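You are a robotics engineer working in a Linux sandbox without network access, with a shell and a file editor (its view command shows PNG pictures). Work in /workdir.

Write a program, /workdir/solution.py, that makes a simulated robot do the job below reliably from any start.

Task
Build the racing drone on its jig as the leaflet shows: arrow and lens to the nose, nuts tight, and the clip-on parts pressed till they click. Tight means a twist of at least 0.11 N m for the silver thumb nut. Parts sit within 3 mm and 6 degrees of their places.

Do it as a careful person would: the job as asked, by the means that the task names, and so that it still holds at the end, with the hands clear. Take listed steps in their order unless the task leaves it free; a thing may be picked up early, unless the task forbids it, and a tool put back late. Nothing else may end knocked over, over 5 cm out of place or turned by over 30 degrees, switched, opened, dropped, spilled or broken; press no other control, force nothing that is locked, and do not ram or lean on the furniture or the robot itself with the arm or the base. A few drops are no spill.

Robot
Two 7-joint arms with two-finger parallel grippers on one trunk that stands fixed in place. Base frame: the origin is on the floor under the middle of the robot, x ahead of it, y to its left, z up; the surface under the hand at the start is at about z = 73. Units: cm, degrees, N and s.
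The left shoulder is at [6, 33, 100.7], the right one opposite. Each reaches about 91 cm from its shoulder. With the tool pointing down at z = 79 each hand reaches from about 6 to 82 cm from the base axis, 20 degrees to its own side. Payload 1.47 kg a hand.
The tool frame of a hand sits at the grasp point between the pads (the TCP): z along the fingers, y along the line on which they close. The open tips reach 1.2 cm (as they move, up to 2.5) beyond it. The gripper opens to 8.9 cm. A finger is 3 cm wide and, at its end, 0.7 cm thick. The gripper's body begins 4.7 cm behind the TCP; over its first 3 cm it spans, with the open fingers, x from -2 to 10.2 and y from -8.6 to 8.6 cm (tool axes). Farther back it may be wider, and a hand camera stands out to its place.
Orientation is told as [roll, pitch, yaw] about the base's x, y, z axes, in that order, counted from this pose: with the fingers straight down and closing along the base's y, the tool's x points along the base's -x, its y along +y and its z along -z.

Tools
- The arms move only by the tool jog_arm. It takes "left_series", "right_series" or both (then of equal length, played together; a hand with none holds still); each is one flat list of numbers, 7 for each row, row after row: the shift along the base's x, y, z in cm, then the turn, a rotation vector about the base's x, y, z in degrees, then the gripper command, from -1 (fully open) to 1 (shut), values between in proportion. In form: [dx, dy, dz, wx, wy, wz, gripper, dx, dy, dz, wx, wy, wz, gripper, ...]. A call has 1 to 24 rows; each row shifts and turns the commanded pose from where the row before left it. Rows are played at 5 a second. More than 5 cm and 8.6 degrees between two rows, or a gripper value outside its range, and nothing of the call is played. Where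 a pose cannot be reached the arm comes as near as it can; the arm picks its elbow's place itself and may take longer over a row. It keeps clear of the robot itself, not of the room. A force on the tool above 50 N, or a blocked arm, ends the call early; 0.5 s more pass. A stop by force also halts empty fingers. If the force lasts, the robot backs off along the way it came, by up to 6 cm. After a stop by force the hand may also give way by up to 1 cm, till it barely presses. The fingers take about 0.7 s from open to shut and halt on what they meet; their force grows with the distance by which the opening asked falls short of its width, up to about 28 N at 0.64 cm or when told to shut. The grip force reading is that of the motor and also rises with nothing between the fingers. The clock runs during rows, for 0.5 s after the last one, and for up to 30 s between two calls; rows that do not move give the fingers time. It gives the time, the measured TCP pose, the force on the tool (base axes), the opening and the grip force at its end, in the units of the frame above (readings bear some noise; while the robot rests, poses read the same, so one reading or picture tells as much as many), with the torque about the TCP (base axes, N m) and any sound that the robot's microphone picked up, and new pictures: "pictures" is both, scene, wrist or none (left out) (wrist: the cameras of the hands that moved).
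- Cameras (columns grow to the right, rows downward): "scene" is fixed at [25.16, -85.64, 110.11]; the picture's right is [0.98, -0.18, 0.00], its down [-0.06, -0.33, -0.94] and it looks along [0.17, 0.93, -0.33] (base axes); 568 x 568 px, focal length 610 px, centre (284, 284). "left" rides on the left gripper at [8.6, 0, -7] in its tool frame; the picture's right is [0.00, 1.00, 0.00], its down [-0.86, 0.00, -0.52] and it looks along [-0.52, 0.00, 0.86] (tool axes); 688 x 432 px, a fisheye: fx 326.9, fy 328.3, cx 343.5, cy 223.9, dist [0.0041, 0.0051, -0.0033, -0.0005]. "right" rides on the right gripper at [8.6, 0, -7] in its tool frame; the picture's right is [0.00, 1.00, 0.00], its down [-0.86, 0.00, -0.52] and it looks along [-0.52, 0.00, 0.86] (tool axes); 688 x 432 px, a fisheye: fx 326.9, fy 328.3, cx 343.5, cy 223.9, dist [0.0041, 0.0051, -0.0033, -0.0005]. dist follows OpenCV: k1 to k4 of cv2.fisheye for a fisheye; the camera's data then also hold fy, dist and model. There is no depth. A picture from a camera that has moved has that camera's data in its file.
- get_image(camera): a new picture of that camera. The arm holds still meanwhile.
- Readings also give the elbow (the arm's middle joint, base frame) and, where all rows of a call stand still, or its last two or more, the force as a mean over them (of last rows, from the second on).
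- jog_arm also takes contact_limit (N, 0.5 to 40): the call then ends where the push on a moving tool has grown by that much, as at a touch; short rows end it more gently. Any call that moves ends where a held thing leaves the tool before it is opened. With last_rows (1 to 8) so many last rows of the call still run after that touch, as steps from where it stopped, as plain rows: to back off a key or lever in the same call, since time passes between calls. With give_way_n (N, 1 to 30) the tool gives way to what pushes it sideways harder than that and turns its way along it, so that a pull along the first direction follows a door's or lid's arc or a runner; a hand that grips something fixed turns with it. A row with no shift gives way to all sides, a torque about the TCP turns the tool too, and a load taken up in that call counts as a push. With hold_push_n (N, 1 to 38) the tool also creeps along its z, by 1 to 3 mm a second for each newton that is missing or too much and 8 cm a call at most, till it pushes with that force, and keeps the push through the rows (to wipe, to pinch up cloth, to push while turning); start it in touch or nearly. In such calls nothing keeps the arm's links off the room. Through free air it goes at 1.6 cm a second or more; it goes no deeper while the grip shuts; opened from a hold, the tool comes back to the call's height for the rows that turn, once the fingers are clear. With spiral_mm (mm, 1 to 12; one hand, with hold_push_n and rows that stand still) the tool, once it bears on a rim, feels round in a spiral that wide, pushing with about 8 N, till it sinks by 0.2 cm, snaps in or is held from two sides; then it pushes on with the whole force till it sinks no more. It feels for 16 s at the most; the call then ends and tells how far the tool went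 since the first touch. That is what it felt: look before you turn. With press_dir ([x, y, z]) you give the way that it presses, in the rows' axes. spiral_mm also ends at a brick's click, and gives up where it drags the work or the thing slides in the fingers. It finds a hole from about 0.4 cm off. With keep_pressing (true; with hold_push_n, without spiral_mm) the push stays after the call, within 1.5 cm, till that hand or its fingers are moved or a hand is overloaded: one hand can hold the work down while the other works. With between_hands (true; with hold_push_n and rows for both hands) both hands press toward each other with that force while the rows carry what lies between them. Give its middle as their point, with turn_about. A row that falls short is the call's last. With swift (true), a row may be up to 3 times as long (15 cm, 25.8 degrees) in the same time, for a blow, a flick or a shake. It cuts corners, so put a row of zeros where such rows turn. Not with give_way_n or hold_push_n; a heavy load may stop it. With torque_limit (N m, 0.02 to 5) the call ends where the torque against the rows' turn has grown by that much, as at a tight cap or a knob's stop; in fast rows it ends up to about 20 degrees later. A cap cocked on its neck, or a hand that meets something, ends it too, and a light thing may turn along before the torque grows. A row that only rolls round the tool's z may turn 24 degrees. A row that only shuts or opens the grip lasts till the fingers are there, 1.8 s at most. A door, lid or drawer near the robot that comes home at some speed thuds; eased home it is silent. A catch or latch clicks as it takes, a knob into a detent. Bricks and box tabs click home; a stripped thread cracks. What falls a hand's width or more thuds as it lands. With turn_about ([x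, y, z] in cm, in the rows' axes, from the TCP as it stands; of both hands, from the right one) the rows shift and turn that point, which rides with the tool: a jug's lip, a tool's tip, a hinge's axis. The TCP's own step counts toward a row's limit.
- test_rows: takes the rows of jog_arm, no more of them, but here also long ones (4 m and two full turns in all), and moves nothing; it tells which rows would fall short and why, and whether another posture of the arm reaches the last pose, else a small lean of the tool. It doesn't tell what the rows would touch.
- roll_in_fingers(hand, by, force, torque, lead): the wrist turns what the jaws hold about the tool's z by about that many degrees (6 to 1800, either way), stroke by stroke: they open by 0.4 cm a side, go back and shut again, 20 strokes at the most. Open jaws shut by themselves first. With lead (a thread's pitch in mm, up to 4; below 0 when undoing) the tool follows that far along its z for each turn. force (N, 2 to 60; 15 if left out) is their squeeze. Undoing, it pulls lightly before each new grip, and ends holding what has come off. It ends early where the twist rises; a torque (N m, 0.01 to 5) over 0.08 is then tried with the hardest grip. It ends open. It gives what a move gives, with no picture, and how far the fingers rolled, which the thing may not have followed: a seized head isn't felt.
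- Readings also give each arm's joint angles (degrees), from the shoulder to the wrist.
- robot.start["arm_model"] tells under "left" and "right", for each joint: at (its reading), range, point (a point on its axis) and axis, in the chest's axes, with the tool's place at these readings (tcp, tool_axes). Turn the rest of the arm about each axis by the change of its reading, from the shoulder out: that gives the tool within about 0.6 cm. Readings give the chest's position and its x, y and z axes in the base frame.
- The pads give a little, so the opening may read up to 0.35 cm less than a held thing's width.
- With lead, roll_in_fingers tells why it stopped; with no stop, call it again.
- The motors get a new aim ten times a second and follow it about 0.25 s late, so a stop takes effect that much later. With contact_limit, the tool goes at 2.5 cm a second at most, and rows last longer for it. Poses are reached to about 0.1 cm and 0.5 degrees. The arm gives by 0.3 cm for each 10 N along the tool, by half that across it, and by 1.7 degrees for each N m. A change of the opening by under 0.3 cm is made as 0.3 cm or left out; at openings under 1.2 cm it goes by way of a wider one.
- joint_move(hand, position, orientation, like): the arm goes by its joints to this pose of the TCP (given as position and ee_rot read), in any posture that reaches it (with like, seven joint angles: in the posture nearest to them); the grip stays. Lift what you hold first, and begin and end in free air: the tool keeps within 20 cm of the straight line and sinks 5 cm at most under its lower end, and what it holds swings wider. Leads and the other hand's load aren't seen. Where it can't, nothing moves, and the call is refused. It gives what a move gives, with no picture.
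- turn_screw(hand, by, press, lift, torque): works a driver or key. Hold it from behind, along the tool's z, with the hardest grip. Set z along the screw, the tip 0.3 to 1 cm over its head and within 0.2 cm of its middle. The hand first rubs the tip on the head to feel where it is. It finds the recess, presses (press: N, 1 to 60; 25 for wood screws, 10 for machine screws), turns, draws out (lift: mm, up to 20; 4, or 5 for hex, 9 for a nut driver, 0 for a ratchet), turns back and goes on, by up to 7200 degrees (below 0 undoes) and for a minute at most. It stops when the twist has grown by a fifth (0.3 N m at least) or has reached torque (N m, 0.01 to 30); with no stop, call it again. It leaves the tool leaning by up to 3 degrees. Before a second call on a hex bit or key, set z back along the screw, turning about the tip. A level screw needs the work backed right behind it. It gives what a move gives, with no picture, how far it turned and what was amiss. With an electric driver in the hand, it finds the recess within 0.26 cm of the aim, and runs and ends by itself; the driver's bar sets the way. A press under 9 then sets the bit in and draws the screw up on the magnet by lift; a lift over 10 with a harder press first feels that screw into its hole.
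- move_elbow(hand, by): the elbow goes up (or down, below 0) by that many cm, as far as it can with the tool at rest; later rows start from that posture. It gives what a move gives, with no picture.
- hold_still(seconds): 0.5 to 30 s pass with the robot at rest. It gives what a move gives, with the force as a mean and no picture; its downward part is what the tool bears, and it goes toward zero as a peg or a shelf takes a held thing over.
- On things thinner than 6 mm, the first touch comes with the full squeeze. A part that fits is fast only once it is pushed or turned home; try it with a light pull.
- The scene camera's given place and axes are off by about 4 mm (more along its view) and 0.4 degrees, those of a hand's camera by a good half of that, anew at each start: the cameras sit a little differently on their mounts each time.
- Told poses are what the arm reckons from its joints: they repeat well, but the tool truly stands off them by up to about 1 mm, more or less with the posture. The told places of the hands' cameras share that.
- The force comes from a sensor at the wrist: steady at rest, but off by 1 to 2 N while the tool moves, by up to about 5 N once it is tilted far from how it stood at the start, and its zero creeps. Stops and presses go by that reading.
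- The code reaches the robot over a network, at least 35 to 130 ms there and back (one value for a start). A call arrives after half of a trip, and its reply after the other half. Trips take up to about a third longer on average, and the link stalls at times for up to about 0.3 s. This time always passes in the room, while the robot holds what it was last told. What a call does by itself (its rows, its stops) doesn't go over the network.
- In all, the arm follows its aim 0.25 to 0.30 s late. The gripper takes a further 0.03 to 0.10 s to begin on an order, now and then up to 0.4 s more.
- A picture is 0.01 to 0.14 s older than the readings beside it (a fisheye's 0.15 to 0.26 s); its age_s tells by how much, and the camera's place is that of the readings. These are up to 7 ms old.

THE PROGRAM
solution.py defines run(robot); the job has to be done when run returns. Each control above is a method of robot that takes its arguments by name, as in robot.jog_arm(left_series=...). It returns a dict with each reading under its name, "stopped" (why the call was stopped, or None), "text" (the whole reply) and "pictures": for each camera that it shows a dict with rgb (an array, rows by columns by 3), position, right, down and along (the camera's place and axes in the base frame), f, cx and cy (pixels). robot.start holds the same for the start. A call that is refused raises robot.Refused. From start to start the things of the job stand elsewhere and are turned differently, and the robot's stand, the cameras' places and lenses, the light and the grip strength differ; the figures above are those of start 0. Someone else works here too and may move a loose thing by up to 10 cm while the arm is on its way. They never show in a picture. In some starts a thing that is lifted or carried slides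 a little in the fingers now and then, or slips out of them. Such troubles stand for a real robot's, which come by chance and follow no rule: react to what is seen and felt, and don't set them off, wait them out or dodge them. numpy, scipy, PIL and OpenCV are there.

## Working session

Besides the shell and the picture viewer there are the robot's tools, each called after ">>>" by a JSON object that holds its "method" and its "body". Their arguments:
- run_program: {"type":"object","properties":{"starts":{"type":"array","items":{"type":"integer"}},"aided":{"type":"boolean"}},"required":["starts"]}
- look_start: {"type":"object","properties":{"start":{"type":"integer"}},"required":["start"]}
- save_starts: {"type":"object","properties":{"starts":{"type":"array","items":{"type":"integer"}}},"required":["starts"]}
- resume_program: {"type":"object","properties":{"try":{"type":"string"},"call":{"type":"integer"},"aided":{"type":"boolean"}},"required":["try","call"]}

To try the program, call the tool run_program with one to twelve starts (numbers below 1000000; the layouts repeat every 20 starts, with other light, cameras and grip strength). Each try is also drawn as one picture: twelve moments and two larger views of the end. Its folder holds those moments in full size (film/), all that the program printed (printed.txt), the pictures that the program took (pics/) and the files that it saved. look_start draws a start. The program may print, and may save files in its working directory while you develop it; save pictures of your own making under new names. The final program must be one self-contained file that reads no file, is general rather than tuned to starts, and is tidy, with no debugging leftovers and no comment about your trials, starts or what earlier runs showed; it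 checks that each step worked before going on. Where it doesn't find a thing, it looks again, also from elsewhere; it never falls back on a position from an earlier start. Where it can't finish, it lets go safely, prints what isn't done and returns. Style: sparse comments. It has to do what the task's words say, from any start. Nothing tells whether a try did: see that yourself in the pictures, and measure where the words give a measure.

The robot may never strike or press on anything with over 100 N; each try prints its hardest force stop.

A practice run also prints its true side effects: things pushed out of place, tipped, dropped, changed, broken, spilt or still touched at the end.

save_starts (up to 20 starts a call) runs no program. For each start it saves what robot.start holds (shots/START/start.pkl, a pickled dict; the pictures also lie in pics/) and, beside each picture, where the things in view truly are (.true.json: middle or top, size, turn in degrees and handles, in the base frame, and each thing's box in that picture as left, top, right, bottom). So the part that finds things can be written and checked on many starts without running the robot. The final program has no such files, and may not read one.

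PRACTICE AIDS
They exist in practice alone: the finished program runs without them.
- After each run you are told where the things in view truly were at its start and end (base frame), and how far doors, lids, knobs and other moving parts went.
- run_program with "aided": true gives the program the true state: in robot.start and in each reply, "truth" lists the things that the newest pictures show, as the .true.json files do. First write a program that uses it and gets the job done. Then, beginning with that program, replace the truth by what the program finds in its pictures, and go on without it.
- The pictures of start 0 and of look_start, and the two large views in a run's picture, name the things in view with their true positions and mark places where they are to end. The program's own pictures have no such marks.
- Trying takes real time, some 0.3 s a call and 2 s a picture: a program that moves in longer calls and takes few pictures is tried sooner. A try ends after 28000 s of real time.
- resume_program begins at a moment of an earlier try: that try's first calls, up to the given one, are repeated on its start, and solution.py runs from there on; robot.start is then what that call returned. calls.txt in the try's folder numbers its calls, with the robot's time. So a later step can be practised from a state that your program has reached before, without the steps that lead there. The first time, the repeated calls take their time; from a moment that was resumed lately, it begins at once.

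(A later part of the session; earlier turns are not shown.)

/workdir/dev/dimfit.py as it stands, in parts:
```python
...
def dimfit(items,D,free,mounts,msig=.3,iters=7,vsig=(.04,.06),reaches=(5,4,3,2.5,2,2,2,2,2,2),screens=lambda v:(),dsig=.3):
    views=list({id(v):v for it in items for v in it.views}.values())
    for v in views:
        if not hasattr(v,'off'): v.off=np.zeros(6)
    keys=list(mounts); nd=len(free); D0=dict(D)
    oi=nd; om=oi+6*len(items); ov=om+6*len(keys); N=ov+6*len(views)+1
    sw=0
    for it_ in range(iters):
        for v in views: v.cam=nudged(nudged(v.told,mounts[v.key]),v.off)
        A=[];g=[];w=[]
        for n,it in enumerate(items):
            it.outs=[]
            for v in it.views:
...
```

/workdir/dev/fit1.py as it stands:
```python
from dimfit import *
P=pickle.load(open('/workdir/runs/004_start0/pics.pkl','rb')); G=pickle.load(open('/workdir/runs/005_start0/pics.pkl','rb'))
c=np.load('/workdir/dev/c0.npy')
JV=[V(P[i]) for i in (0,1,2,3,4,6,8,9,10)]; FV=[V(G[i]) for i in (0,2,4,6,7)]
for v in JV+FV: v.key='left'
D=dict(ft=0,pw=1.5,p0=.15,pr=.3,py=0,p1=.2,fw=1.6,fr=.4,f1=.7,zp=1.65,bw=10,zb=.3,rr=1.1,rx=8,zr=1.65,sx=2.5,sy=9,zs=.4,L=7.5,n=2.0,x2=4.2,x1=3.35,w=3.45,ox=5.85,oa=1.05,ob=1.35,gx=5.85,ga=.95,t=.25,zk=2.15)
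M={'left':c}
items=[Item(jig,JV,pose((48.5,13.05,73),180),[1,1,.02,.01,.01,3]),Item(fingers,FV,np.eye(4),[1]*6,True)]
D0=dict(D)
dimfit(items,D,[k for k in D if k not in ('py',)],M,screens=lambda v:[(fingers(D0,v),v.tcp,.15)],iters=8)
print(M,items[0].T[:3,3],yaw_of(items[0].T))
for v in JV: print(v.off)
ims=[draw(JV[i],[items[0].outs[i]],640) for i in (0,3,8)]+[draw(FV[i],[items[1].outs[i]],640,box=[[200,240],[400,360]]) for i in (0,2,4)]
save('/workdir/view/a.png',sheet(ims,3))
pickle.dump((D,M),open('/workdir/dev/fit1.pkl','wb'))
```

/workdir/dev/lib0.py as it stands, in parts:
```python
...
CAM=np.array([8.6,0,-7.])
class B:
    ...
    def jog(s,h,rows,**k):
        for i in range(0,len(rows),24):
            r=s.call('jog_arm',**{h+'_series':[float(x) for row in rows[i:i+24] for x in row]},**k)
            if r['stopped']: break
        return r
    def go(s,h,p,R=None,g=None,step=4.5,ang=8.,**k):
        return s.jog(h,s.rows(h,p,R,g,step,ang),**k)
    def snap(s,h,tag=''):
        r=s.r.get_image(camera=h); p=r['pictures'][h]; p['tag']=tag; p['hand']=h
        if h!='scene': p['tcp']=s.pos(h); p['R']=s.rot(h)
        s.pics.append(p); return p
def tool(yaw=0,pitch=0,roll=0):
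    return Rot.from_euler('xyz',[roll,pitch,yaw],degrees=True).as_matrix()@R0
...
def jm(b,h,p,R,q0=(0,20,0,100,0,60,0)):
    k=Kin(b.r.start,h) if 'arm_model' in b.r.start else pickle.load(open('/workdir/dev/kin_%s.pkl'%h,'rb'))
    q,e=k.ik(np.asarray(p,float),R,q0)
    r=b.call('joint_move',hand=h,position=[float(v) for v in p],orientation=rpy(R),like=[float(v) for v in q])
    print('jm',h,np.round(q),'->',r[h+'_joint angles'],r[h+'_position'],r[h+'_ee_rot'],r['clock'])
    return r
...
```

View /workdir/view/a.png

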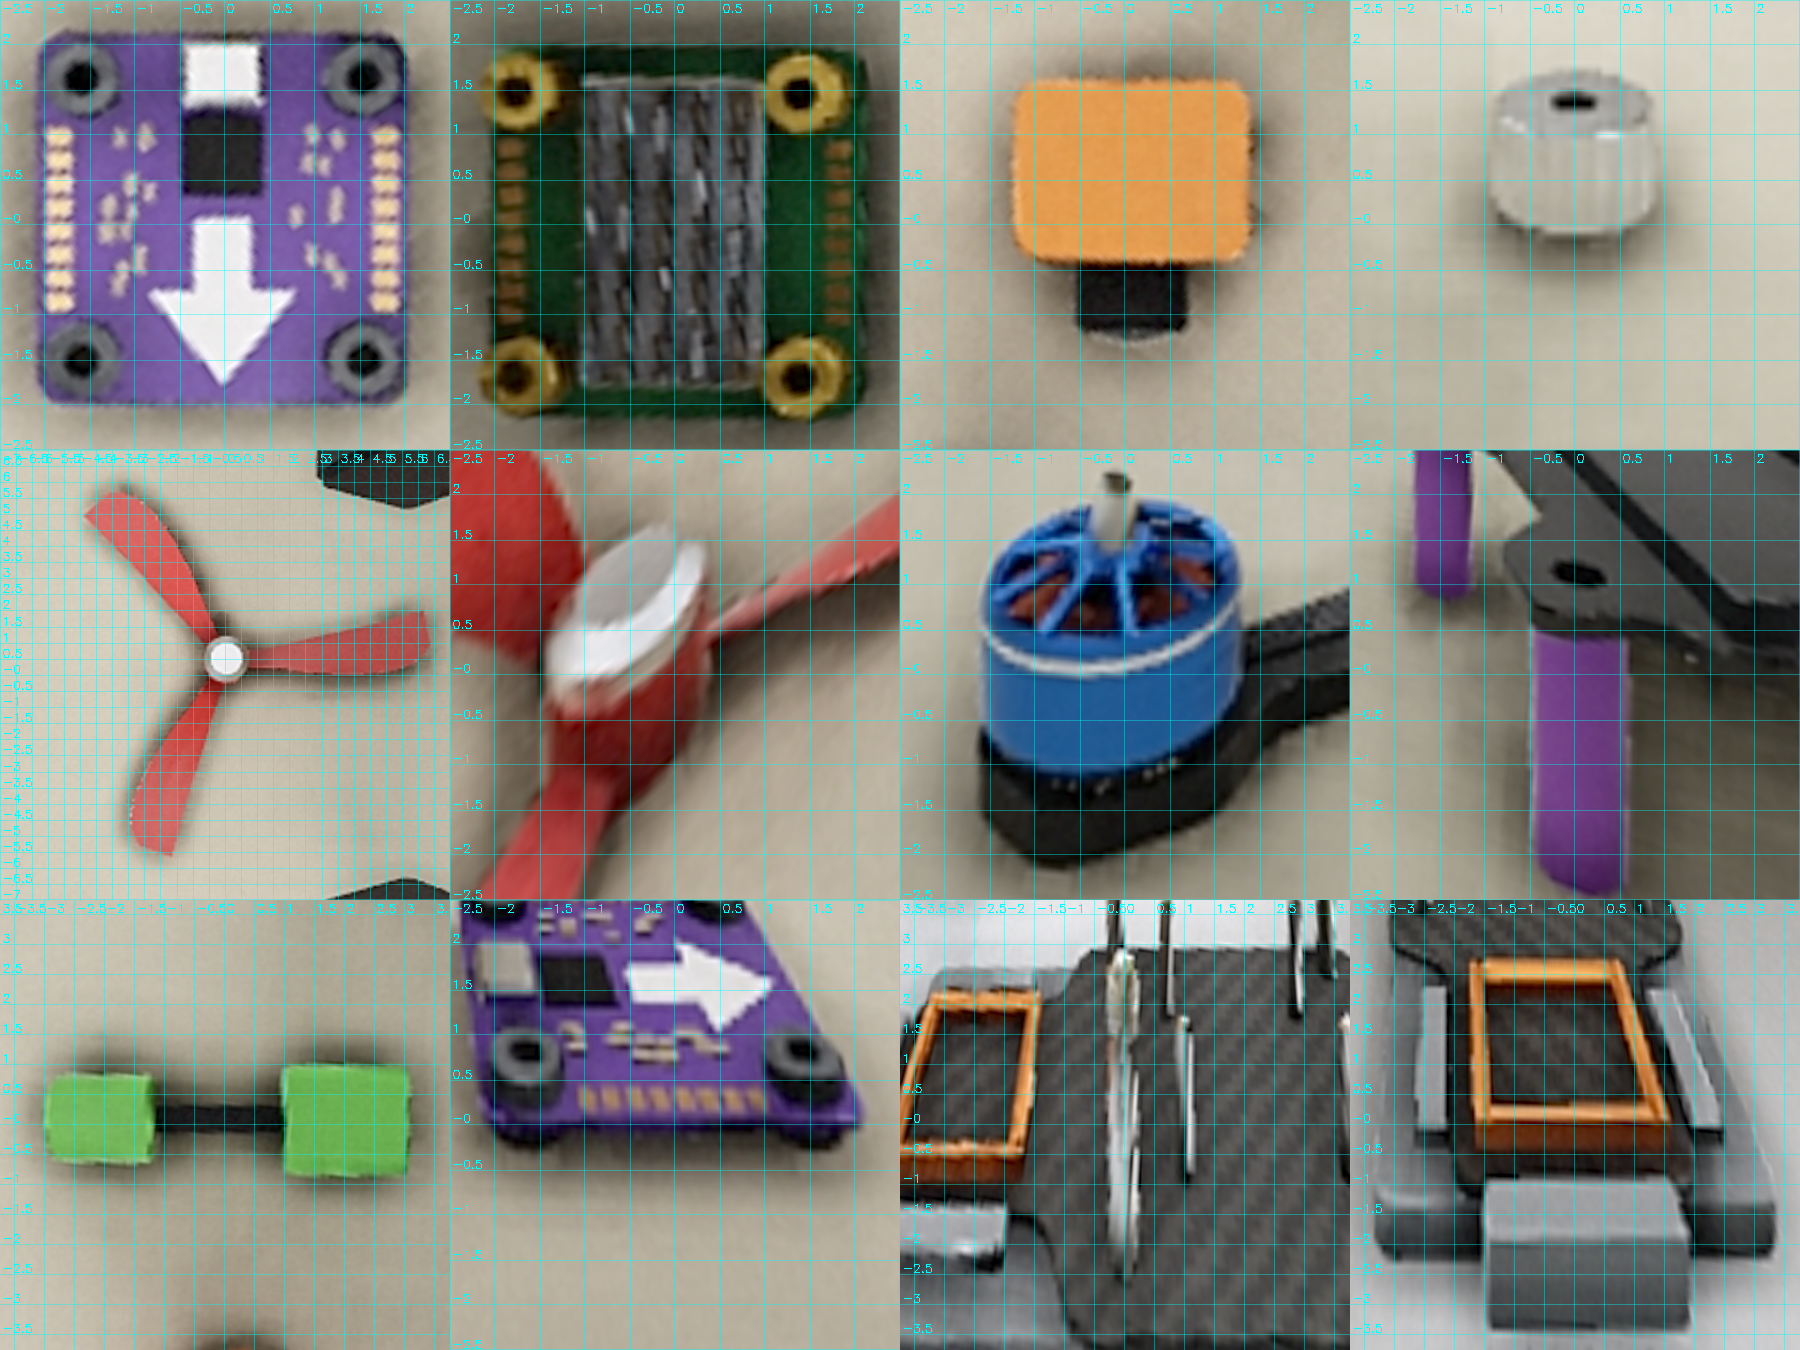

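```bash
cd /workdir/dev; rm ../view/a.png; sed -i 's/    keys=list(mounts); nd=len(free); D0=dict(D)/    rng=np.random.default_rng(0)\n    for k in D: D[k]+=rng.uniform(-.002,.002)\n    keys=list(mounts); nd=len(free); D0=dict(D)/; s/1e-4/1e-6/g; s/2e-4/2e-6/g' dimfit.py; time python3 fit1.py
```

```text
rms 0.25 ft=0.133(79) pw=1.525(16) p0=0.161(64) pr=0.448(54) p1=0.216(10) fw=1.566(29) fr=0.452(107) f1=0.684(10) zp=1.667(27) bw=9.922(25) zb=0.383(30) rr=1.071(5) rx=7.990(20) zr=1.666(33) sx=2.502(34) sy=8.989(33) zs=0.585(46) L=7.525(39) n=2.019(26) x2=4.116(44) x1=3.447(34) w=3.487(11) ox=5.783(16) oa=1.111(10) ob=1.403(11) gx=5.826(20) ga=1.003(11) t=0.190(11) zk=2.191(28)
{'left': array([ 0.181, -0.178, -0.02 , -0.049, -0.011,  0.181])} [48.475 13.101 73.005] 179.87613744145736
[ 0.024 -0.003  0.021  0.009  0.028  0.027]
[-0.01   0.022 -0.023 -0.028 -0.008  0.002]
[-0.013  0.058 -0.033 -0.04  -0.001 -0.022]
[ 0.011 -0.005 -0.017 -0.008  0.01  -0.009]
[-0.028 -0.027 -0.014  0.026 -0.014 -0.006]
[-0.039 -0.034 -0.001  0.028 -0.026 -0.006]
[-0.016 -0.002  0.017  0.011 -0.011  0.002]
[-0.028 -0.005  0.021 -0.013 -0.024  0.027]
[-0.043 -0.023  0.021  0.016 -0.029 -0.007]
real	1m53.358s
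user	1m53.709s
sys	0m0.218s
```

View /workdir/view/a.png

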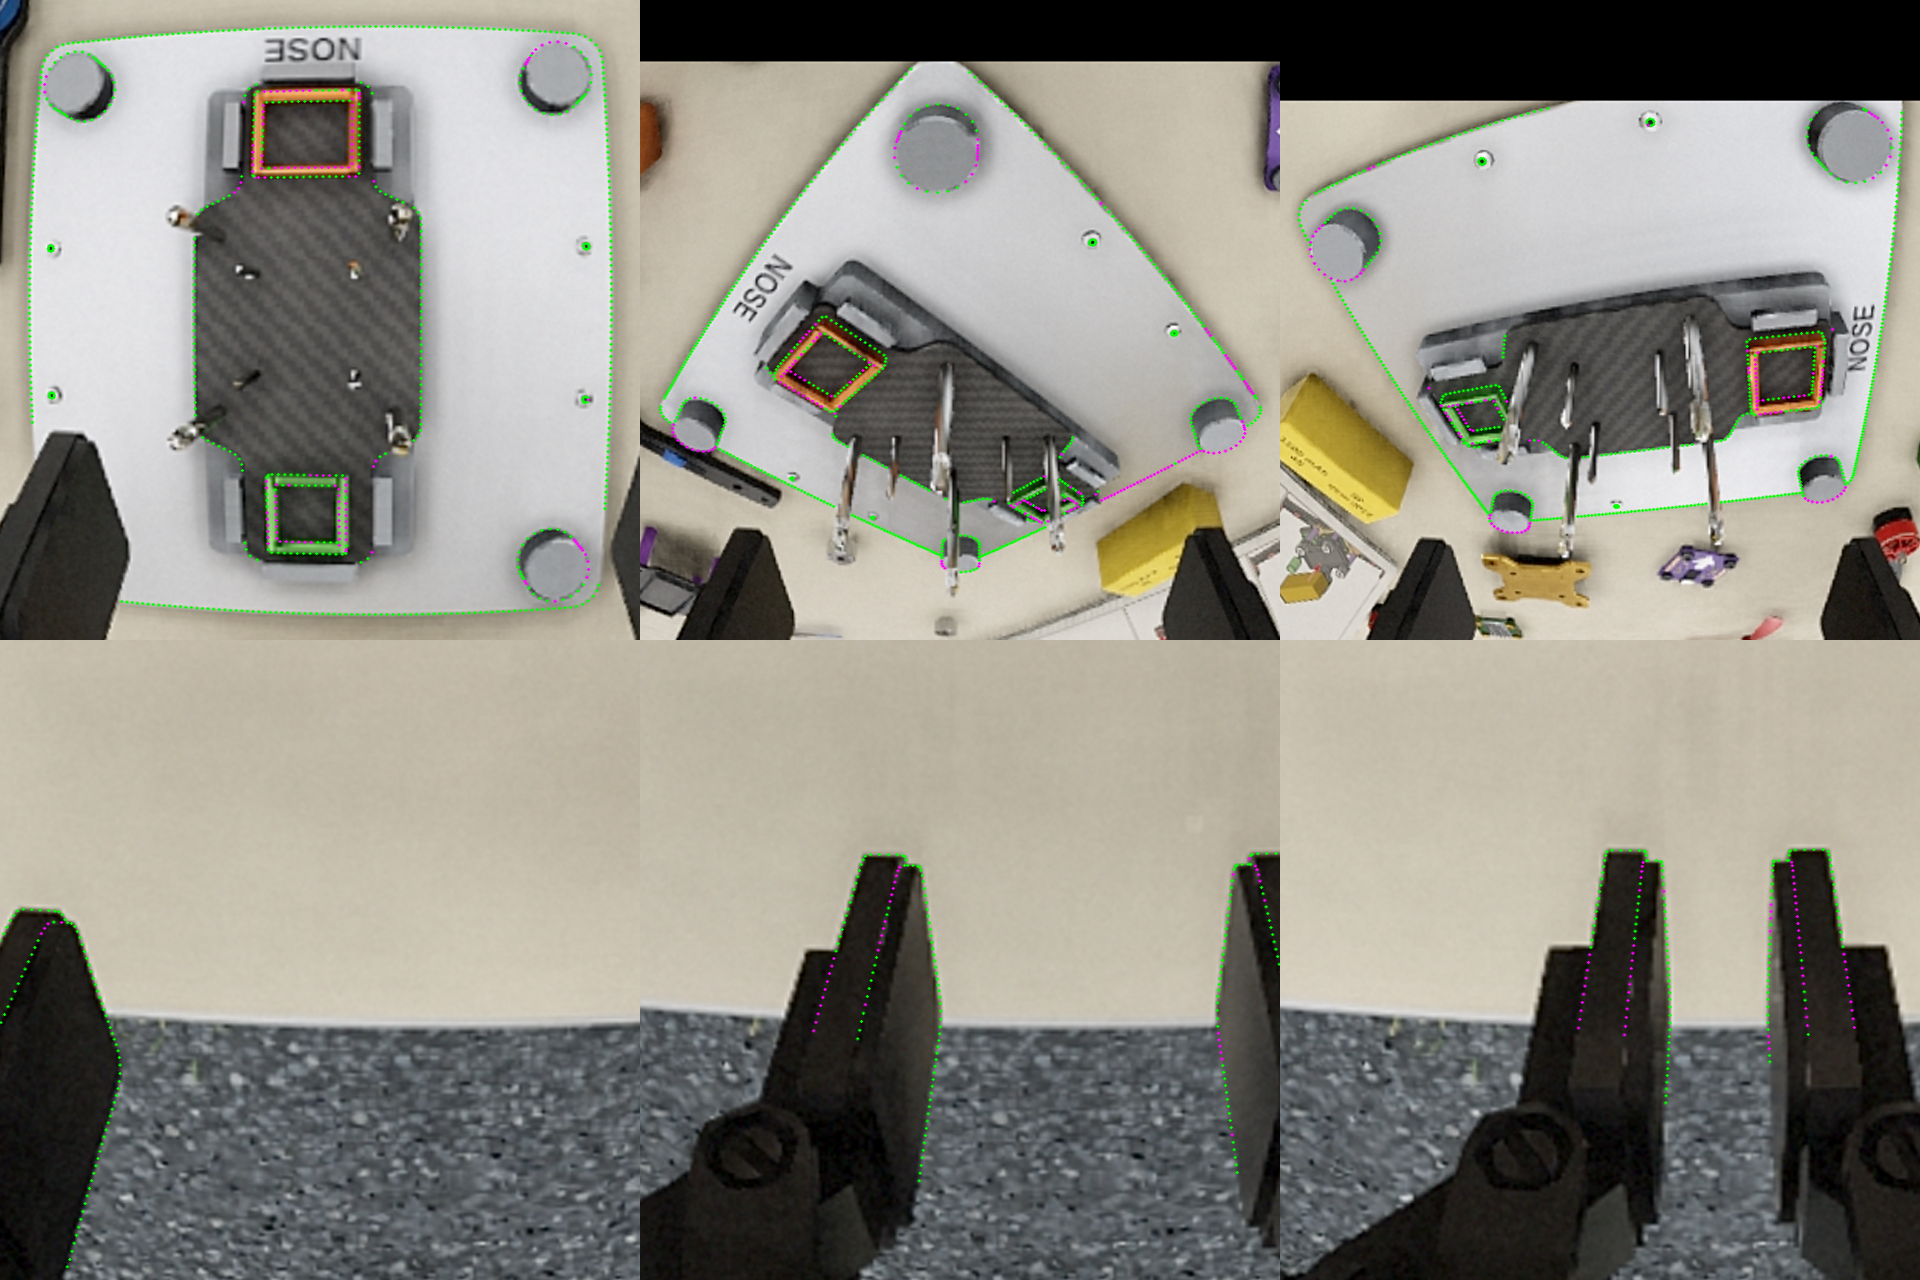

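```bash
cd /workdir
cat dev/lib0.py > solution.py; cat >> solution.py <<'E'
def run(robot):
    b=B(robot)
    R=tool(180,31.15)
    def at(c): return np.array(c,float)-R@CAM
    jm(b,'left',at([45,40,115]),R)
    jm(b,'right',at([45,-36,115]),R)
    for h,cs in (('left',([45,40,115],[68,40,115],[68,8,115],[42,8,115],[42,40,115])),('right',([45,-36,115],[68,-30,115],[42,-20,115]))):
        for k,c in enumerate(cs):
            b.go(h,at(c),R); 
            if k<4:
                b.jog(h,[[0]*6+[-1]]); b.snap(h,'survey')
    pickle.dump(b.pics,open('pics.pkl','wb'))
E
```

```text
(no output)
```

>>> {"method": "run_program", "body": {"starts": [1,2,5,6,8,9,11,13,15,18]}}

```text
start 1: the program ran to its end; ended at 32 s after 24 calls; force stops 0; side effects: none; picture: runs/007_start1/film.png
truly, at the start (base frame, cm): red motor arm middle [34.8, 28.9, 74.5], turned 99.0 degrees; blue motor arm middle [35.6, -9.8, 74.5], turned 92.0 degrees; red motor arm middle [42.1, 25.8, 74.5], turned 84.0 degrees; blue motor arm middle [43.8, -9.0, 74.5], turned -113.0 degrees; gold clamp plate middle [65.4, 32.6, 74.3], turned -87.0 degrees; green speed board middle [68.4, -3.1, 73.4], turned 52.0 degrees; purple flight board middle [37.4, 9.1, 73.4], turned 101.0 degrees; drone top deck middle [59.5, -14.5, 74.7], turned -142.0 degrees; orange camera pod middle [39.8, 1.8, 74.3], turned 127.0 degrees; green antenna mount middle [33.3, 18.5, 73.9], turned 46.0 degrees; silver thumb nut middle [71.6, -11.7, 73.6], turned 2.0 degrees; silver thumb nut middle [71.1, -16.4, 73.6], turned -46.0 degrees; silver thumb nut middle [33.1, 0.1, 73.6], turned -145.0 degrees; silver thumb nut middle [40.7, -20.4, 73.6], turned 3.0 degrees; yellow clip-in battery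 middle [70.4, 21.5, 74.6], turned 177.0 degrees; red quick-release propeller middle [38.6, 44.5, 73.8], turned -69.0 degrees
truly, at the end (base frame, cm): red motor arm middle [34.8, 28.9, 74.5], turned 99.0 degrees; blue motor arm middle [35.6, -9.8, 74.5], turned 92.0 degrees; red motor arm middle [42.1, 25.8, 74.5], turned 84.0 degrees; blue motor arm middle [43.8, -9.0, 74.5], turned -113.0 degrees; gold clamp plate middle [65.4, 32.6, 74.3], turned -87.0 degrees; green speed board middle [68.4, -3.1, 73.4], turned 52.0 degrees; purple flight board middle [37.4, 9.1, 73.4], turned 101.0 degrees; drone top deck middle [59.5, -14.5, 74.7], turned -142.0 degrees; orange camera pod middle [39.8, 1.8, 74.3], turned 127.0 degrees; green antenna mount middle [33.3, 18.5, 73.9], turned 46.0 degrees; silver thumb nut middle [71.6, -11.7, 73.6], turned 2.0 degrees; silver thumb nut middle [71.1, -16.4, 73.6], turned -46.0 degrees; silver thumb nut middle [33.1, 0.1, 73.6], turned -145.0 degrees; silver thumb nut middle [40.7, -20.4, 73.6], turned 3.0 degrees; yellow clip-in battery middle [70.4, 21.5, 74.6], turned 177.0 degrees; red quick-release propeller middle [38.6, 44.5, 73.8], turned -69.0 degrees
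jm left [-15. -48.   0. 154.  11.  44. -21.] -> [-13.9, -47.8, -0.6, 154.5, 10.1, 43.2, -20.0] [41.23, 40.01, 104.52] [-0.1, 31.4, -179.9] 3.1
jm right [ -6. -50.   0. 155.   5.  43.  -9.] -> [-6.0, -49.5, -0.4, 155.5, 4.7, 43.1, -9.1] [41.29, -36.01, 104.55] [-0.1, 31.2, -179.9] 7.0

start 2: the program ran to its end; ended at 33 s after 24 calls; force stops 0; side effects: none; picture: runs/007_start2/film.png
truly, at the start (base frame, cm): red motor arm middle [26.4, 17.0, 74.5], turned -64.0 degrees; blue motor arm middle [25.1, -20.7, 74.5], turned -79.0 degrees; red motor arm middle [28.5, 33.2, 74.5], turned 87.0 degrees; blue motor arm middle [34.3, -15.5, 74.5], turned -92.0 degrees; gold clamp plate middle [52.1, 26.6, 74.3], turned -68.0 degrees; green speed board middle [41.4, 29.9, 73.4], turned -108.0 degrees; purple flight board middle [35.3, 19.0, 73.4], turned -32.0 degrees; drone top deck middle [45.8, -14.9, 74.7], turned 89.0 degrees; orange camera pod middle [34.4, 36.6, 74.3], turned -15.0 degrees; green antenna mount middle [25.9, -4.1, 73.9], turned -138.0 degrees; silver thumb nut middle [35.2, -25.0, 73.6], turned -179.0 degrees; silver thumb nut middle [47.7, 15.4, 73.6], turned 157.0 degrees; silver thumb nut middle [25.4, -11.3, 73.6], turned 163.0 degrees; silver thumb nut middle [61.1, -7.8, 73.6], turned -17.0 degrees; yellow clip-in battery middle [60.4, 11.5, 74.6], turned 9.0 degrees; red quick-release propeller middle [35.6, 51.6, 73.8], turned 106.0 degrees
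truly, at the end (base frame, cm): red motor arm middle [26.4, 17.0, 74.5], turned -64.0 degrees; blue motor arm middle [25.1, -20.7, 74.5], turned -79.0 degrees; red motor arm middle [28.5, 33.2, 74.5], turned 87.0 degrees; blue motor arm middle [34.3, -15.5, 74.5], turned -92.0 degrees; gold clamp plate middle [52.1, 26.6, 74.3], turned -68.0 degrees; green speed board middle [41.4, 29.9, 73.4], turned -108.0 degrees; purple flight board middle [35.3, 19.0, 73.4], turned -32.0 degrees; drone top deck middle [45.8, -14.9, 74.7], turned 89.0 degrees; orange camera pod middle [34.4, 36.6, 74.3], turned -15.0 degrees; green antenna mount middle [25.9, -4.1, 73.9], turned -138.0 degrees; silver thumb nut middle [35.2, -25.0, 73.6], turned -179.0 degrees; silver thumb nut middle [47.7, 15.4, 73.6], turned 157.0 degrees; silver thumb nut middle [25.4, -11.3, 73.6], turned 163.0 degrees; silver thumb nut middle [61.1, -7.8, 73.6], turned -17.0 degrees; yellow clip-in battery middle [60.4, 11.5, 74.6], turned 9.0 degrees; red quick-release propeller middle [35.6, 51.6, 73.8], turned 106.0 degrees
jm left [-15. -47.   0. 154.  11.  44. -21.] -> [-15.1, -47.5, 0.3, 154.0, 11.3, 43.7, -20.7] [41.26, 40.08, 104.59] [0.1, 31.1, -179.7] 3.5
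jm right [ -6. -50.   0. 155.   5.  43.  -9.] -> [-6.0, -49.8, -0.4, 155.5, 4.3, 43.2, -8.5] [41.23, -36.01, 104.6] [0.0, 31.3, 179.9] 7.0

start 5: the program ran to its end; ended at 29 s after 24 calls; force stops 0; side effects: none; picture: runs/007_start5/film.png
truly, at the start (base frame, cm): red motor arm middle [33.0, 11.1, 74.5], turned 63.0 degrees; blue motor arm middle [40.2, -25.1, 74.5], turned -13.0 degrees; red motor arm middle [45.9, 23.8, 74.5], turned -180.0 degrees; blue motor arm middle [35.0, -15.0, 74.5], turned -97.0 degrees; gold clamp plate middle [61.7, 29.1, 74.3], turned -104.0 degrees; green speed board middle [43.7, 30.0, 73.4], turned -7.0 degrees; purple flight board middle [63.2, 18.6, 73.4], turned -61.0 degrees; drone top deck middle [46.9, -9.8, 74.7], turned -41.0 degrees; orange camera pod middle [30.1, 1.8, 74.3], turned 17.0 degrees; green antenna mount middle [31.9, 23.1, 73.9], turned 168.0 degrees; silver thumb nut middle [66.5, -5.9, 73.6], turned 87.0 degrees; silver thumb nut middle [28.8, -11.9, 73.6], turned 42.0 degrees; silver thumb nut middle [30.4, -6.0, 73.6], turned -31.0 degrees; silver thumb nut middle [48.8, -21.9, 73.6], turned 19.0 degrees; yellow clip-in battery middle [63.2, 10.0, 74.6], turned 176.0 degrees; red quick-release propeller middle [42.2, 50.0, 73.8], turned -19.0 degrees
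truly, at the end (base frame, cm): red motor arm middle [33.0, 11.1, 74.5], turned 63.0 degrees; blue motor arm middle [40.2, -25.1, 74.5], turned -13.0 degrees; red motor arm middle [45.9, 23.8, 74.5], turned -180.0 degrees; blue motor arm middle [35.0, -15.0, 74.5], turned -97.0 degrees; gold clamp plate middle [61.7, 29.1, 74.3], turned -104.0 degrees; green speed board middle [43.7, 30.0, 73.4], turned -7.0 degrees; purple flight board middle [63.2, 18.6, 73.4], turned -61.0 degrees; drone top deck middle [46.9, -9.8, 74.7], turned -41.0 degrees; orange camera pod middle [30.1, 1.8, 74.3], turned 17.0 degrees; green antenna mount middle [31.9, 23.1, 73.9], turned 168.0 degrees; silver thumb nut middle [66.5, -5.9, 73.6], turned 87.0 degrees; silver thumb nut middle [28.8, -11.9, 73.6], turned 42.0 degrees; silver thumb nut middle [30.4, -6.0, 73.6], turned -31.0 degrees; silver thumb nut middle [48.8, -21.9, 73.6], turned 19.0 degrees; yellow clip-in battery middle [63.2, 10.0, 74.6], turned 176.0 degrees; red quick-release propeller middle [42.2, 50.0, 73.8], turned -19.0 degrees
jm left [-15. -47.   0. 154.  11.  44. -21.] -> [-14.2, -47.6, -0.6, 154.1, 10.6, 43.7, -20.3] [41.24, 40.04, 104.57] [0.3, 31.2, -179.7] 3.4
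jm right [ -6. -50.   0. 155.   5.  43.  -9.] -> [-6.2, -49.3, -0.2, 155.2, 4.6, 43.3, -8.9] [41.31, -36.01, 104.52] [0.0, 30.9, -179.9] 6.8

start 6: the program ran to its end; ended at 31 s after 24 calls; force stops 0; side effects: none; picture: runs/007_start6/film.png
truly, at the start (base frame, cm): red motor arm middle [45.7, 20.5, 74.5], turned -176.0 degrees; blue motor arm middle [26.7, -14.5, 74.5], turned 70.0 degrees; red motor arm middle [33.4, 25.5, 74.5], turned 54.0 degrees; blue motor arm middle [35.3, -18.3, 74.5], turned -71.0 degrees; gold clamp plate middle [57.2, 29.1, 74.3], turned -76.0 degrees; green speed board middle [25.2, 18.3, 73.4], turned 180.0 degrees; purple flight board middle [59.3, 13.5, 73.4], turned 87.0 degrees; drone top deck middle [51.0, -16.6, 74.7], turned 78.0 degrees; orange camera pod middle [26.5, 7.7, 74.3], turned 49.0 degrees; green antenna mount middle [45.1, -9.2, 73.9], turned 175.0 degrees; silver thumb nut middle [28.0, 0.6, 73.6], turned 143.0 degrees; silver thumb nut middle [67.6, -18.6, 73.6], turned -13.0 degrees; silver thumb nut middle [31.8, 13.6, 73.6], turned -127.0 degrees; silver thumb nut middle [66.3, -14.5, 73.6], turned -141.0 degrees; yellow clip-in battery middle [56.8, -6.4, 74.6], turned -120.0 degrees; red quick-release propeller middle [29.8, 41.1, 73.8], turned -98.0 degrees
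truly, at the end (base frame, cm): red motor arm middle [45.7, 20.5, 74.5], turned -176.0 degrees; blue motor arm middle [26.7, -14.5, 74.5], turned 70.0 degrees; red motor arm middle [33.4, 25.5, 74.5], turned 54.0 degrees; blue motor arm middle [35.3, -18.3, 74.5], turned -71.0 degrees; gold clamp plate middle [57.2, 29.1, 74.3], turned -76.0 degrees; green speed board middle [25.2, 18.3, 73.4], turned 180.0 degrees; purple flight board middle [59.3, 13.5, 73.4], turned 87.0 degrees; drone top deck middle [51.0, -16.6, 74.7], turned 78.0 degrees; orange camera pod middle [26.5, 7.7, 74.3], turned 49.0 degrees; green antenna mount middle [45.1, -9.2, 73.9], turned 175.0 degrees; silver thumb nut middle [28.0, 0.6, 73.6], turned 143.0 degrees; silver thumb nut middle [67.6, -18.6, 73.6], turned -13.0 degrees; silver thumb nut middle [31.8, 13.6, 73.6], turned -127.0 degrees; silver thumb nut middle [66.3, -14.5, 73.6], turned -141.0 degrees; yellow clip-in battery middle [56.8, -6.4, 74.6], turned -120.0 degrees; red quick-release propeller middle [29.8, 41.1, 73.8], turned -98.0 degrees
jm left [-15. -48.   0. 154.  11.  44. -21.] -> [-13.9, -47.3, -0.8, 154.0, 10.3, 43.6, -20.3] [41.29, 40.03, 104.51] [0.2, 31.0, 180.0] 3.0
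jm right [ -6. -50.   0. 155.   5.  43.  -9.] -> [-6.5, -49.6, 0.1, 155.6, 4.9, 43.0, -8.9] [41.28, -35.98, 104.5] [0.0, 31.3, 179.8] 6.4

start 8: the program ran to its end; ended at 30 s after 24 calls; force stops 0; side effects: none; picture: runs/007_start8/film.png
truly, at the start (base frame, cm): red motor arm middle [25.9, 31.4, 74.5], turned 86.0 degrees; blue motor arm middle [24.0, -4.6, 74.5], turned 81.0 degrees; red motor arm middle [37.5, 31.7, 74.5], turned 113.0 degrees; blue motor arm middle [31.0, -16.9, 74.5], turned -88.0 degrees; gold clamp plate middle [56.0, 26.5, 74.3], turned -78.0 degrees; green speed board middle [60.8, 16.0, 73.4], turned -85.0 degrees; purple flight board middle [46.8, 29.3, 73.4], turned -146.0 degrees; drone top deck middle [65.7, -16.4, 74.7], turned -129.0 degrees; orange camera pod middle [40.3, -7.2, 74.3], turned 144.0 degrees; green antenna mount middle [25.1, 21.0, 73.9], turned 59.0 degrees; silver thumb nut middle [56.4, -0.6, 73.6], turned -32.0 degrees; silver thumb nut middle [48.9, 22.9, 73.6], turned -112.0 degrees; silver thumb nut middle [26.5, -15.5, 73.6], turned -65.0 degrees; silver thumb nut middle [50.5, -6.7, 73.6], turned -53.0 degrees; yellow clip-in battery middle [28.1, 6.5, 74.6], turned -86.0 degrees; red quick-release propeller middle [34.4, 46.8, 73.8], turned 139.0 degrees
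truly, at the end (base frame, cm): red motor arm middle [25.9, 31.4, 74.5], turned 86.0 degrees; blue motor arm middle [24.0, -4.6, 74.5], turned 81.0 degrees; red motor arm middle [37.5, 31.7, 74.5], turned 113.0 degrees; blue motor arm middle [31.0, -16.9, 74.5], turned -88.0 degrees; gold clamp plate middle [56.0, 26.5, 74.3], turned -78.0 degrees; green speed board middle [60.8, 16.0, 73.4], turned -85.0 degrees; purple flight board middle [46.8, 29.3, 73.4], turned -146.0 degrees; drone top deck middle [65.7, -16.4, 74.7], turned -129.0 degrees; orange camera pod middle [40.3, -7.2, 74.3], turned 144.0 degrees; green antenna mount middle [25.1, 21.0, 73.9], turned 59.0 degrees; silver thumb nut middle [56.4, -0.6, 73.6], turned -32.0 degrees; silver thumb nut middle [48.9, 22.9, 73.6], turned -112.0 degrees; silver thumb nut middle [26.5, -15.5, 73.6], turned -65.0 degrees; silver thumb nut middle [50.5, -6.7, 73.6], turned -53.0 degrees; yellow clip-in battery middle [28.1, 6.5, 74.6], turned -86.0 degrees; red quick-release propeller middle [34.4, 46.8, 73.8], turned 139.0 degrees
jm left [-15. -47.   0. 154.  11.  44. -21.] -> [-15.0, -47.4, 0.2, 154.0, 11.2, 43.9, -20.9] [41.25, 39.99, 104.54] [0.0, 30.9, 179.9] 3.4
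jm right [ -6. -50.   0. 155.   5.  43.  -9.] -> [-6.2, -49.5, -0.2, 155.4, 4.5, 43.3, -8.4] [41.24, -36.01, 104.54] [-0.2, 31.1, 179.6] 6.8

start 9: the program ran to its end; ended at 29 s after 24 calls; force stops 0; side effects: none; picture: runs/007_start9/film.png
truly, at the start (base frame, cm): red motor arm middle [52.1, 32.4, 74.5], turned 69.0 degrees; blue motor arm middle [46.7, -8.4, 74.5], turned -109.0 degrees; red motor arm middle [47.8, 5.7, 74.5], turned 55.0 degrees; blue motor arm middle [53.6, -12.3, 74.5], turned -87.0 degrees; gold clamp plate middle [73.0, 29.0, 74.3], turned -93.0 degrees; green speed board middle [60.7, 26.8, 73.4], turned 65.0 degrees; purple flight board middle [80.8, 21.4, 73.4], turned 92.0 degrees; drone top deck middle [71.4, -10.5, 74.7], turned -88.0 degrees; orange camera pod middle [54.7, 21.8, 74.3], turned 8.0 degrees; green antenna mount middle [43.3, 31.2, 73.9], turned 52.0 degrees; silver thumb nut middle [63.3, -7.6, 73.6], turned -67.0 degrees; silver thumb nut middle [59.4, -15.8, 73.6], turned 159.0 degrees; silver thumb nut middle [61.7, -22.7, 73.6], turned 49.0 degrees; silver thumb nut middle [79.8, 1.4, 73.6], turned -75.0 degrees; yellow clip-in battery middle [80.0, 10.8, 74.6], turned 99.0 degrees; red quick-release propeller middle [53.3, 49.8, 73.8], turned -83.0 degrees
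truly, at the end (base frame, cm): red motor arm middle [52.1, 32.4, 74.5], turned 69.0 degrees; blue motor arm middle [46.7, -8.4, 74.5], turned -109.0 degrees; red motor arm middle [47.8, 5.7, 74.5], turned 55.0 degrees; blue motor arm middle [53.6, -12.3, 74.5], turned -87.0 degrees; gold clamp plate middle [73.0, 29.0, 74.3], turned -93.0 degrees; green speed board middle [60.7, 26.8, 73.4], turned 65.0 degrees; purple flight board middle [80.8, 21.4, 73.4], turned 92.0 degrees; drone top deck middle [71.4, -10.5, 74.7], turned -88.0 degrees; orange camera pod middle [54.7, 21.8, 74.3], turned 8.0 degrees; green antenna mount middle [43.3, 31.2, 73.9], turned 52.0 degrees; silver thumb nut middle [63.3, -7.6, 73.6], turned -67.0 degrees; silver thumb nut middle [59.4, -15.8, 73.6], turned 159.0 degrees; silver thumb nut middle [61.7, -22.7, 73.6], turned 49.0 degrees; silver thumb nut middle [79.8, 1.4, 73.6], turned -75.0 degrees; yellow clip-in battery middle [80.0, 10.8, 74.6], turned 99.0 degrees; red quick-release propeller middle [53.3, 49.8, 73.8], turned -83.0 degrees
jm left [-15. -48.   0. 154.  11.  44. -21.] -> [-13.7, -47.7, -1.0, 154.3, 10.1, 43.4, -20.2] [41.24, 40.04, 104.58] [0.1, 31.3, 180.0] 3.3
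jm right [ -6. -50.   0. 155.   5.  43.  -9.] -> [-6.2, -49.7, -0.3, 155.6, 4.5, 43.1, -8.8] [41.22, -36.01, 104.59] [-0.1, 31.4, 179.9] 6.7

start 11: the program ran to its end; ended at 31 s after 24 calls; force stops 0; side effects: none; picture: runs/007_start11/film.png
truly, at the start (base frame, cm): red motor arm middle [25.2, 15.9, 74.5], turned 103.0 degrees; blue motor arm middle [30.3, -18.8, 74.5], turned -91.0 degrees; red motor arm middle [33.1, 16.7, 74.5], turned 93.0 degrees; blue motor arm middle [43.5, -20.1, 74.5], turned 55.0 degrees; gold clamp plate middle [51.7, 21.9, 74.3], turned -73.0 degrees; green speed board middle [59.9, 0.2, 73.4], turned 154.0 degrees; purple flight board middle [42.9, 21.7, 73.4], turned -99.0 degrees; drone top deck middle [27.5, -6.2, 74.7], turned -79.0 degrees; orange camera pod middle [24.0, -25.2, 74.3], turned -13.0 degrees; green antenna mount middle [59.3, -11.2, 73.9], turned -80.0 degrees; silver thumb nut middle [56.1, -24.2, 73.6], turned 83.0 degrees; silver thumb nut middle [46.2, -46.8, 73.6], turned -92.0 degrees; silver thumb nut middle [39.4, -34.4, 73.6], turned 51.0 degrees; silver thumb nut middle [50.9, -17.6, 73.6], turned -121.0 degrees; yellow clip-in battery middle [59.0, 9.6, 74.6], turned -100.0 degrees; red quick-release propeller middle [37.5, 35.5, 73.8], turned -101.0 degrees
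truly, at the end (base frame, cm): red motor arm middle [25.2, 15.9, 74.5], turned 103.0 degrees; blue motor arm middle [30.3, -18.8, 74.5], turned -91.0 degrees; red motor arm middle [33.1, 16.7, 74.5], turned 93.0 degrees; blue motor arm middle [43.5, -20.1, 74.5], turned 55.0 degrees; gold clamp plate middle [51.7, 21.9, 74.3], turned -73.0 degrees; green speed board middle [59.9, 0.2, 73.4], turned 154.0 degrees; purple flight board middle [42.9, 21.7, 73.4], turned -99.0 degrees; drone top deck middle [27.5, -6.2, 74.7], turned -79.0 degrees; orange camera pod middle [24.0, -25.2, 74.3], turned -13.0 degrees; green antenna mount middle [59.3, -11.2, 73.9], turned -80.0 degrees; silver thumb nut middle [56.1, -24.2, 73.6], turned 83.0 degrees; silver thumb nut middle [46.2, -46.8, 73.6], turned -92.0 degrees; silver thumb nut middle [39.4, -34.4, 73.6], turned 51.0 degrees; silver thumb nut middle [50.9, -17.6, 73.6], turned -121.0 degrees; yellow clip-in battery middle [59.0, 9.6, 74.6], turned -100.0 degrees; red quick-release propeller middle [37.5, 35.5, 73.8], turned -101.0 degrees
jm left [-15. -48.   0. 154.  11.  44. -21.] -> [-14.5, -47.7, -0.4, 154.2, 10.9, 43.6, -20.7] [41.23, 40.03, 104.59] [0.2, 31.3, -179.9] 3.1
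jm right [ -6. -50.   0. 155.   5.  43.  -9.] -> [-6.2, -49.7, -0.2, 155.5, 4.7, 43.1, -8.7] [41.24, -35.97, 104.58] [-0.2, 31.3, 179.8] 6.8

start 13: the program ran to its end; ended at 31 s after 24 calls; force stops 0; side effects: none; picture: runs/007_start13/film.png
truly, at the start (base frame, cm): red motor arm middle [30.4, 35.0, 74.5], turned 67.0 degrees; blue motor arm middle [31.6, -5.7, 74.5], turned -82.0 degrees; red motor arm middle [47.8, 31.5, 74.5], turned 74.0 degrees; blue motor arm middle [38.8, -8.0, 74.5], turned -88.0 degrees; gold clamp plate middle [59.6, 36.2, 74.3], turned -95.0 degrees; green speed board middle [28.4, 10.5, 73.4], turned -18.0 degrees; purple flight board middle [62.7, 23.7, 73.4], turned -81.0 degrees; drone top deck middle [54.5, -3.2, 74.7], turned -72.0 degrees; orange camera pod middle [37.7, 5.3, 74.3], turned 79.0 degrees; green antenna mount middle [28.6, 5.1, 73.9], turned -128.0 degrees; silver thumb nut middle [65.9, -3.7, 73.6], turned -176.0 degrees; silver thumb nut middle [44.1, -0.5, 73.6], turned 67.0 degrees; silver thumb nut middle [44.6, -6.6, 73.6], turned -128.0 degrees; silver thumb nut middle [65.5, 1.4, 73.6], turned -74.0 degrees; yellow clip-in battery middle [31.3, 23.9, 74.6], turned 50.0 degrees; red quick-release propeller middle [46.5, 55.6, 73.8], turned -114.0 degrees
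truly, at the end (base frame, cm): red motor arm middle [30.4, 35.0, 74.5], turned 67.0 degrees; blue motor arm middle [31.6, -5.7, 74.5], turned -82.0 degrees; red motor arm middle [47.8, 31.5, 74.5], turned 74.0 degrees; blue motor arm middle [38.8, -8.0, 74.5], turned -88.0 degrees; gold clamp plate middle [59.6, 36.2, 74.3], turned -95.0 degrees; green speed board middle [28.4, 10.5, 73.4], turned -18.0 degrees; purple flight board middle [62.7, 23.7, 73.4], turned -81.0 degrees; drone top deck middle [54.5, -3.2, 74.7], turned -72.0 degrees; orange camera pod middle [37.7, 5.3, 74.3], turned 79.0 degrees; green antenna mount middle [28.6, 5.1, 73.9], turned -128.0 degrees; silver thumb nut middle [65.9, -3.7, 73.6], turned -176.0 degrees; silver thumb nut middle [44.1, -0.5, 73.6], turned 67.0 degrees; silver thumb nut middle [44.6, -6.6, 73.6], turned -128.0 degrees; silver thumb nut middle [65.5, 1.4, 73.6], turned -74.0 degrees; yellow clip-in battery middle [31.3, 23.9, 74.6], turned 50.0 degrees; red quick-release propeller middle [46.5, 55.6, 73.8], turned -114.0 degrees
jm left [-15. -48.   0. 154.  11.  44. -21.] -> [-13.2, -47.6, -1.4, 154.2, 9.4, 43.5, -19.7] [41.24, 39.99, 104.57] [-0.1, 31.2, 179.8] 4.2
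jm right [ -6. -50.   0. 155.   5.  43.  -9.] -> [-6.2, -49.6, -0.4, 155.4, 4.7, 43.2, -9.2] [41.27, -36.07, 104.6] [-0.1, 31.3, -179.9] 7.7

start 15: the program ran to its end; ended at 31 s after 24 calls; force stops 0; side effects: none; picture: runs/007_start15/film.png
truly, at the start (base frame, cm): red motor arm middle [43.9, 25.2, 74.5], turned -86.0 degrees; blue motor arm middle [45.1, -4.4, 74.5], turned 72.0 degrees; red motor arm middle [58.6, 30.9, 74.5], turned -139.0 degrees; blue motor arm middle [48.0, -17.9, 74.5], turned 139.0 degrees; gold clamp plate middle [72.7, 31.0, 74.3], turned -70.0 degrees; green speed board middle [63.6, 39.7, 73.4], turned 14.0 degrees; purple flight board middle [66.3, 50.9, 73.4], turned -38.0 degrees; drone top deck middle [66.7, -11.6, 74.7], turned 78.0 degrees; orange camera pod middle [55.6, 21.9, 74.3], turned 113.0 degrees; green antenna mount middle [48.3, 15.9, 73.9], turned -157.0 degrees; silver thumb nut middle [82.8, -18.2, 73.6], turned 130.0 degrees; silver thumb nut middle [46.3, 4.7, 73.6], turned 104.0 degrees; silver thumb nut middle [70.4, -24.5, 73.6], turned -62.0 degrees; silver thumb nut middle [67.9, -4.2, 73.6], turned 168.0 degrees; yellow clip-in battery middle [70.9, 20.9, 74.6], turned 94.0 degrees; red quick-release propeller middle [51.3, 54.1, 73.8], turned 46.0 degrees
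truly, at the end (base frame, cm): red motor arm middle [43.9, 25.2, 74.5], turned -86.0 degrees; blue motor arm middle [45.1, -4.4, 74.5], turned 72.0 degrees; red motor arm middle [58.6, 30.9, 74.5], turned -139.0 degrees; blue motor arm middle [48.0, -17.9, 74.5], turned 139.0 degrees; gold clamp plate middle [72.7, 31.0, 74.3], turned -70.0 degrees; green speed board middle [63.6, 39.7, 73.4], turned 14.0 degrees; purple flight board middle [66.3, 50.9, 73.4], turned -38.0 degrees; drone top deck middle [66.7, -11.6, 74.7], turned 78.0 degrees; orange camera pod middle [55.6, 21.9, 74.3], turned 113.0 degrees; green antenna mount middle [48.3, 15.9, 73.9], turned -157.0 degrees; silver thumb nut middle [82.8, -18.2, 73.6], turned 130.0 degrees; silver thumb nut middle [46.3, 4.7, 73.6], turned 104.0 degrees; silver thumb nut middle [70.4, -24.5, 73.6], turned -62.0 degrees; silver thumb nut middle [67.9, -4.2, 73.6], turned 168.0 degrees; yellow clip-in battery middle [70.9, 20.9, 74.6], turned 94.0 degrees; red quick-release propeller middle [51.3, 54.1, 73.8], turned 46.0 degrees
jm left [-15. -48.   0. 154.  11.  44. -21.] -> [-14.2, -47.5, -0.5, 154.1, 10.4, 43.6, -20.1] [41.26, 40.02, 104.56] [0.1, 31.1, -179.8] 3.5
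jm right [ -6. -50.   0. 155.   5.  43.  -9.] -> [-6.7, -49.5, 0.3, 155.4, 5.0, 43.2, -9.1] [41.28, -36.02, 104.54] [0.1, 31.1, 180.0] 7.0

start 18: the program ran to its end; ended at 32 s after 24 calls; force stops 0; side effects: none; picture: runs/007_start18/film.png
truly, at the start (base frame, cm): red motor arm middle [39.4, 27.9, 74.5], turned 82.0 degrees; blue motor arm middle [42.5, -7.8, 74.5], turned -91.0 degrees; red motor arm middle [74.0, 22.3, 74.5], turned 115.0 degrees; blue motor arm middle [82.1, -18.9, 74.5], turned -177.0 degrees; gold clamp plate middle [61.5, 32.0, 74.3], turned -103.0 degrees; green speed board middle [74.6, 32.7, 73.4], turned 3.0 degrees; purple flight board middle [58.8, 51.6, 73.4], turned -178.0 degrees; drone top deck middle [51.6, -8.8, 74.7], turned 17.0 degrees; orange camera pod middle [39.7, 4.1, 74.3], turned -160.0 degrees; green antenna mount middle [46.2, -18.4, 73.9], turned 128.0 degrees; silver thumb nut middle [72.3, -11.6, 73.6], turned -80.0 degrees; silver thumb nut middle [63.5, -11.2, 73.6], turned 144.0 degrees; silver thumb nut middle [45.4, 19.3, 73.6], turned -35.0 degrees; silver thumb nut middle [72.3, -15.7, 73.6], turned 34.0 degrees; yellow clip-in battery middle [74.5, 2.4, 74.6], turned 106.0 degrees; red quick-release propeller middle [45.8, 53.8, 73.8], turned -46.0 degrees
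truly, at the end (base frame, cm): red motor arm middle [39.4, 27.9, 74.5], turned 82.0 degrees; blue motor arm middle [42.5, -7.8, 74.5], turned -91.0 degrees; red motor arm middle [74.0, 22.3, 74.5], turned 115.0 degrees; blue motor arm middle [82.1, -18.9, 74.5], turned -177.0 degrees; gold clamp plate middle [61.5, 32.0, 74.3], turned -103.0 degrees; green speed board middle [74.6, 32.7, 73.4], turned 3.0 degrees; purple flight board middle [58.8, 51.6, 73.4], turned -178.0 degrees; drone top deck middle [51.6, -8.8, 74.7], turned 17.0 degrees; orange camera pod middle [39.7, 4.1, 74.3], turned -160.0 degrees; green antenna mount middle [46.2, -18.4, 73.9], turned 128.0 degrees; silver thumb nut middle [72.3, -11.6, 73.6], turned -80.0 degrees; silver thumb nut middle [63.5, -11.2, 73.6], turned 144.0 degrees; silver thumb nut middle [45.4, 19.3, 73.6], turned -35.0 degrees; silver thumb nut middle [72.3, -15.7, 73.6], turned 34.0 degrees; yellow clip-in battery middle [74.5, 2.4, 74.6], turned 106.0 degrees; red quick-release propeller middle [45.8, 53.8, 73.8], turned -46.0 degrees
jm left [-15. -47.   0. 154.  11.  44. -21.] -> [-14.0, -47.5, -0.8, 154.2, 10.5, 43.5, -20.5] [41.27, 40.03, 104.56] [0.3, 31.2, -180.0] 3.5
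jm right [ -6. -50.   0. 155.   5.  43.  -9.] -> [-6.1, -49.7, -0.3, 155.5, 4.5, 43.2, -8.6] [41.24, -36.02, 104.59] [-0.1, 31.2, 179.7] 7.1
```

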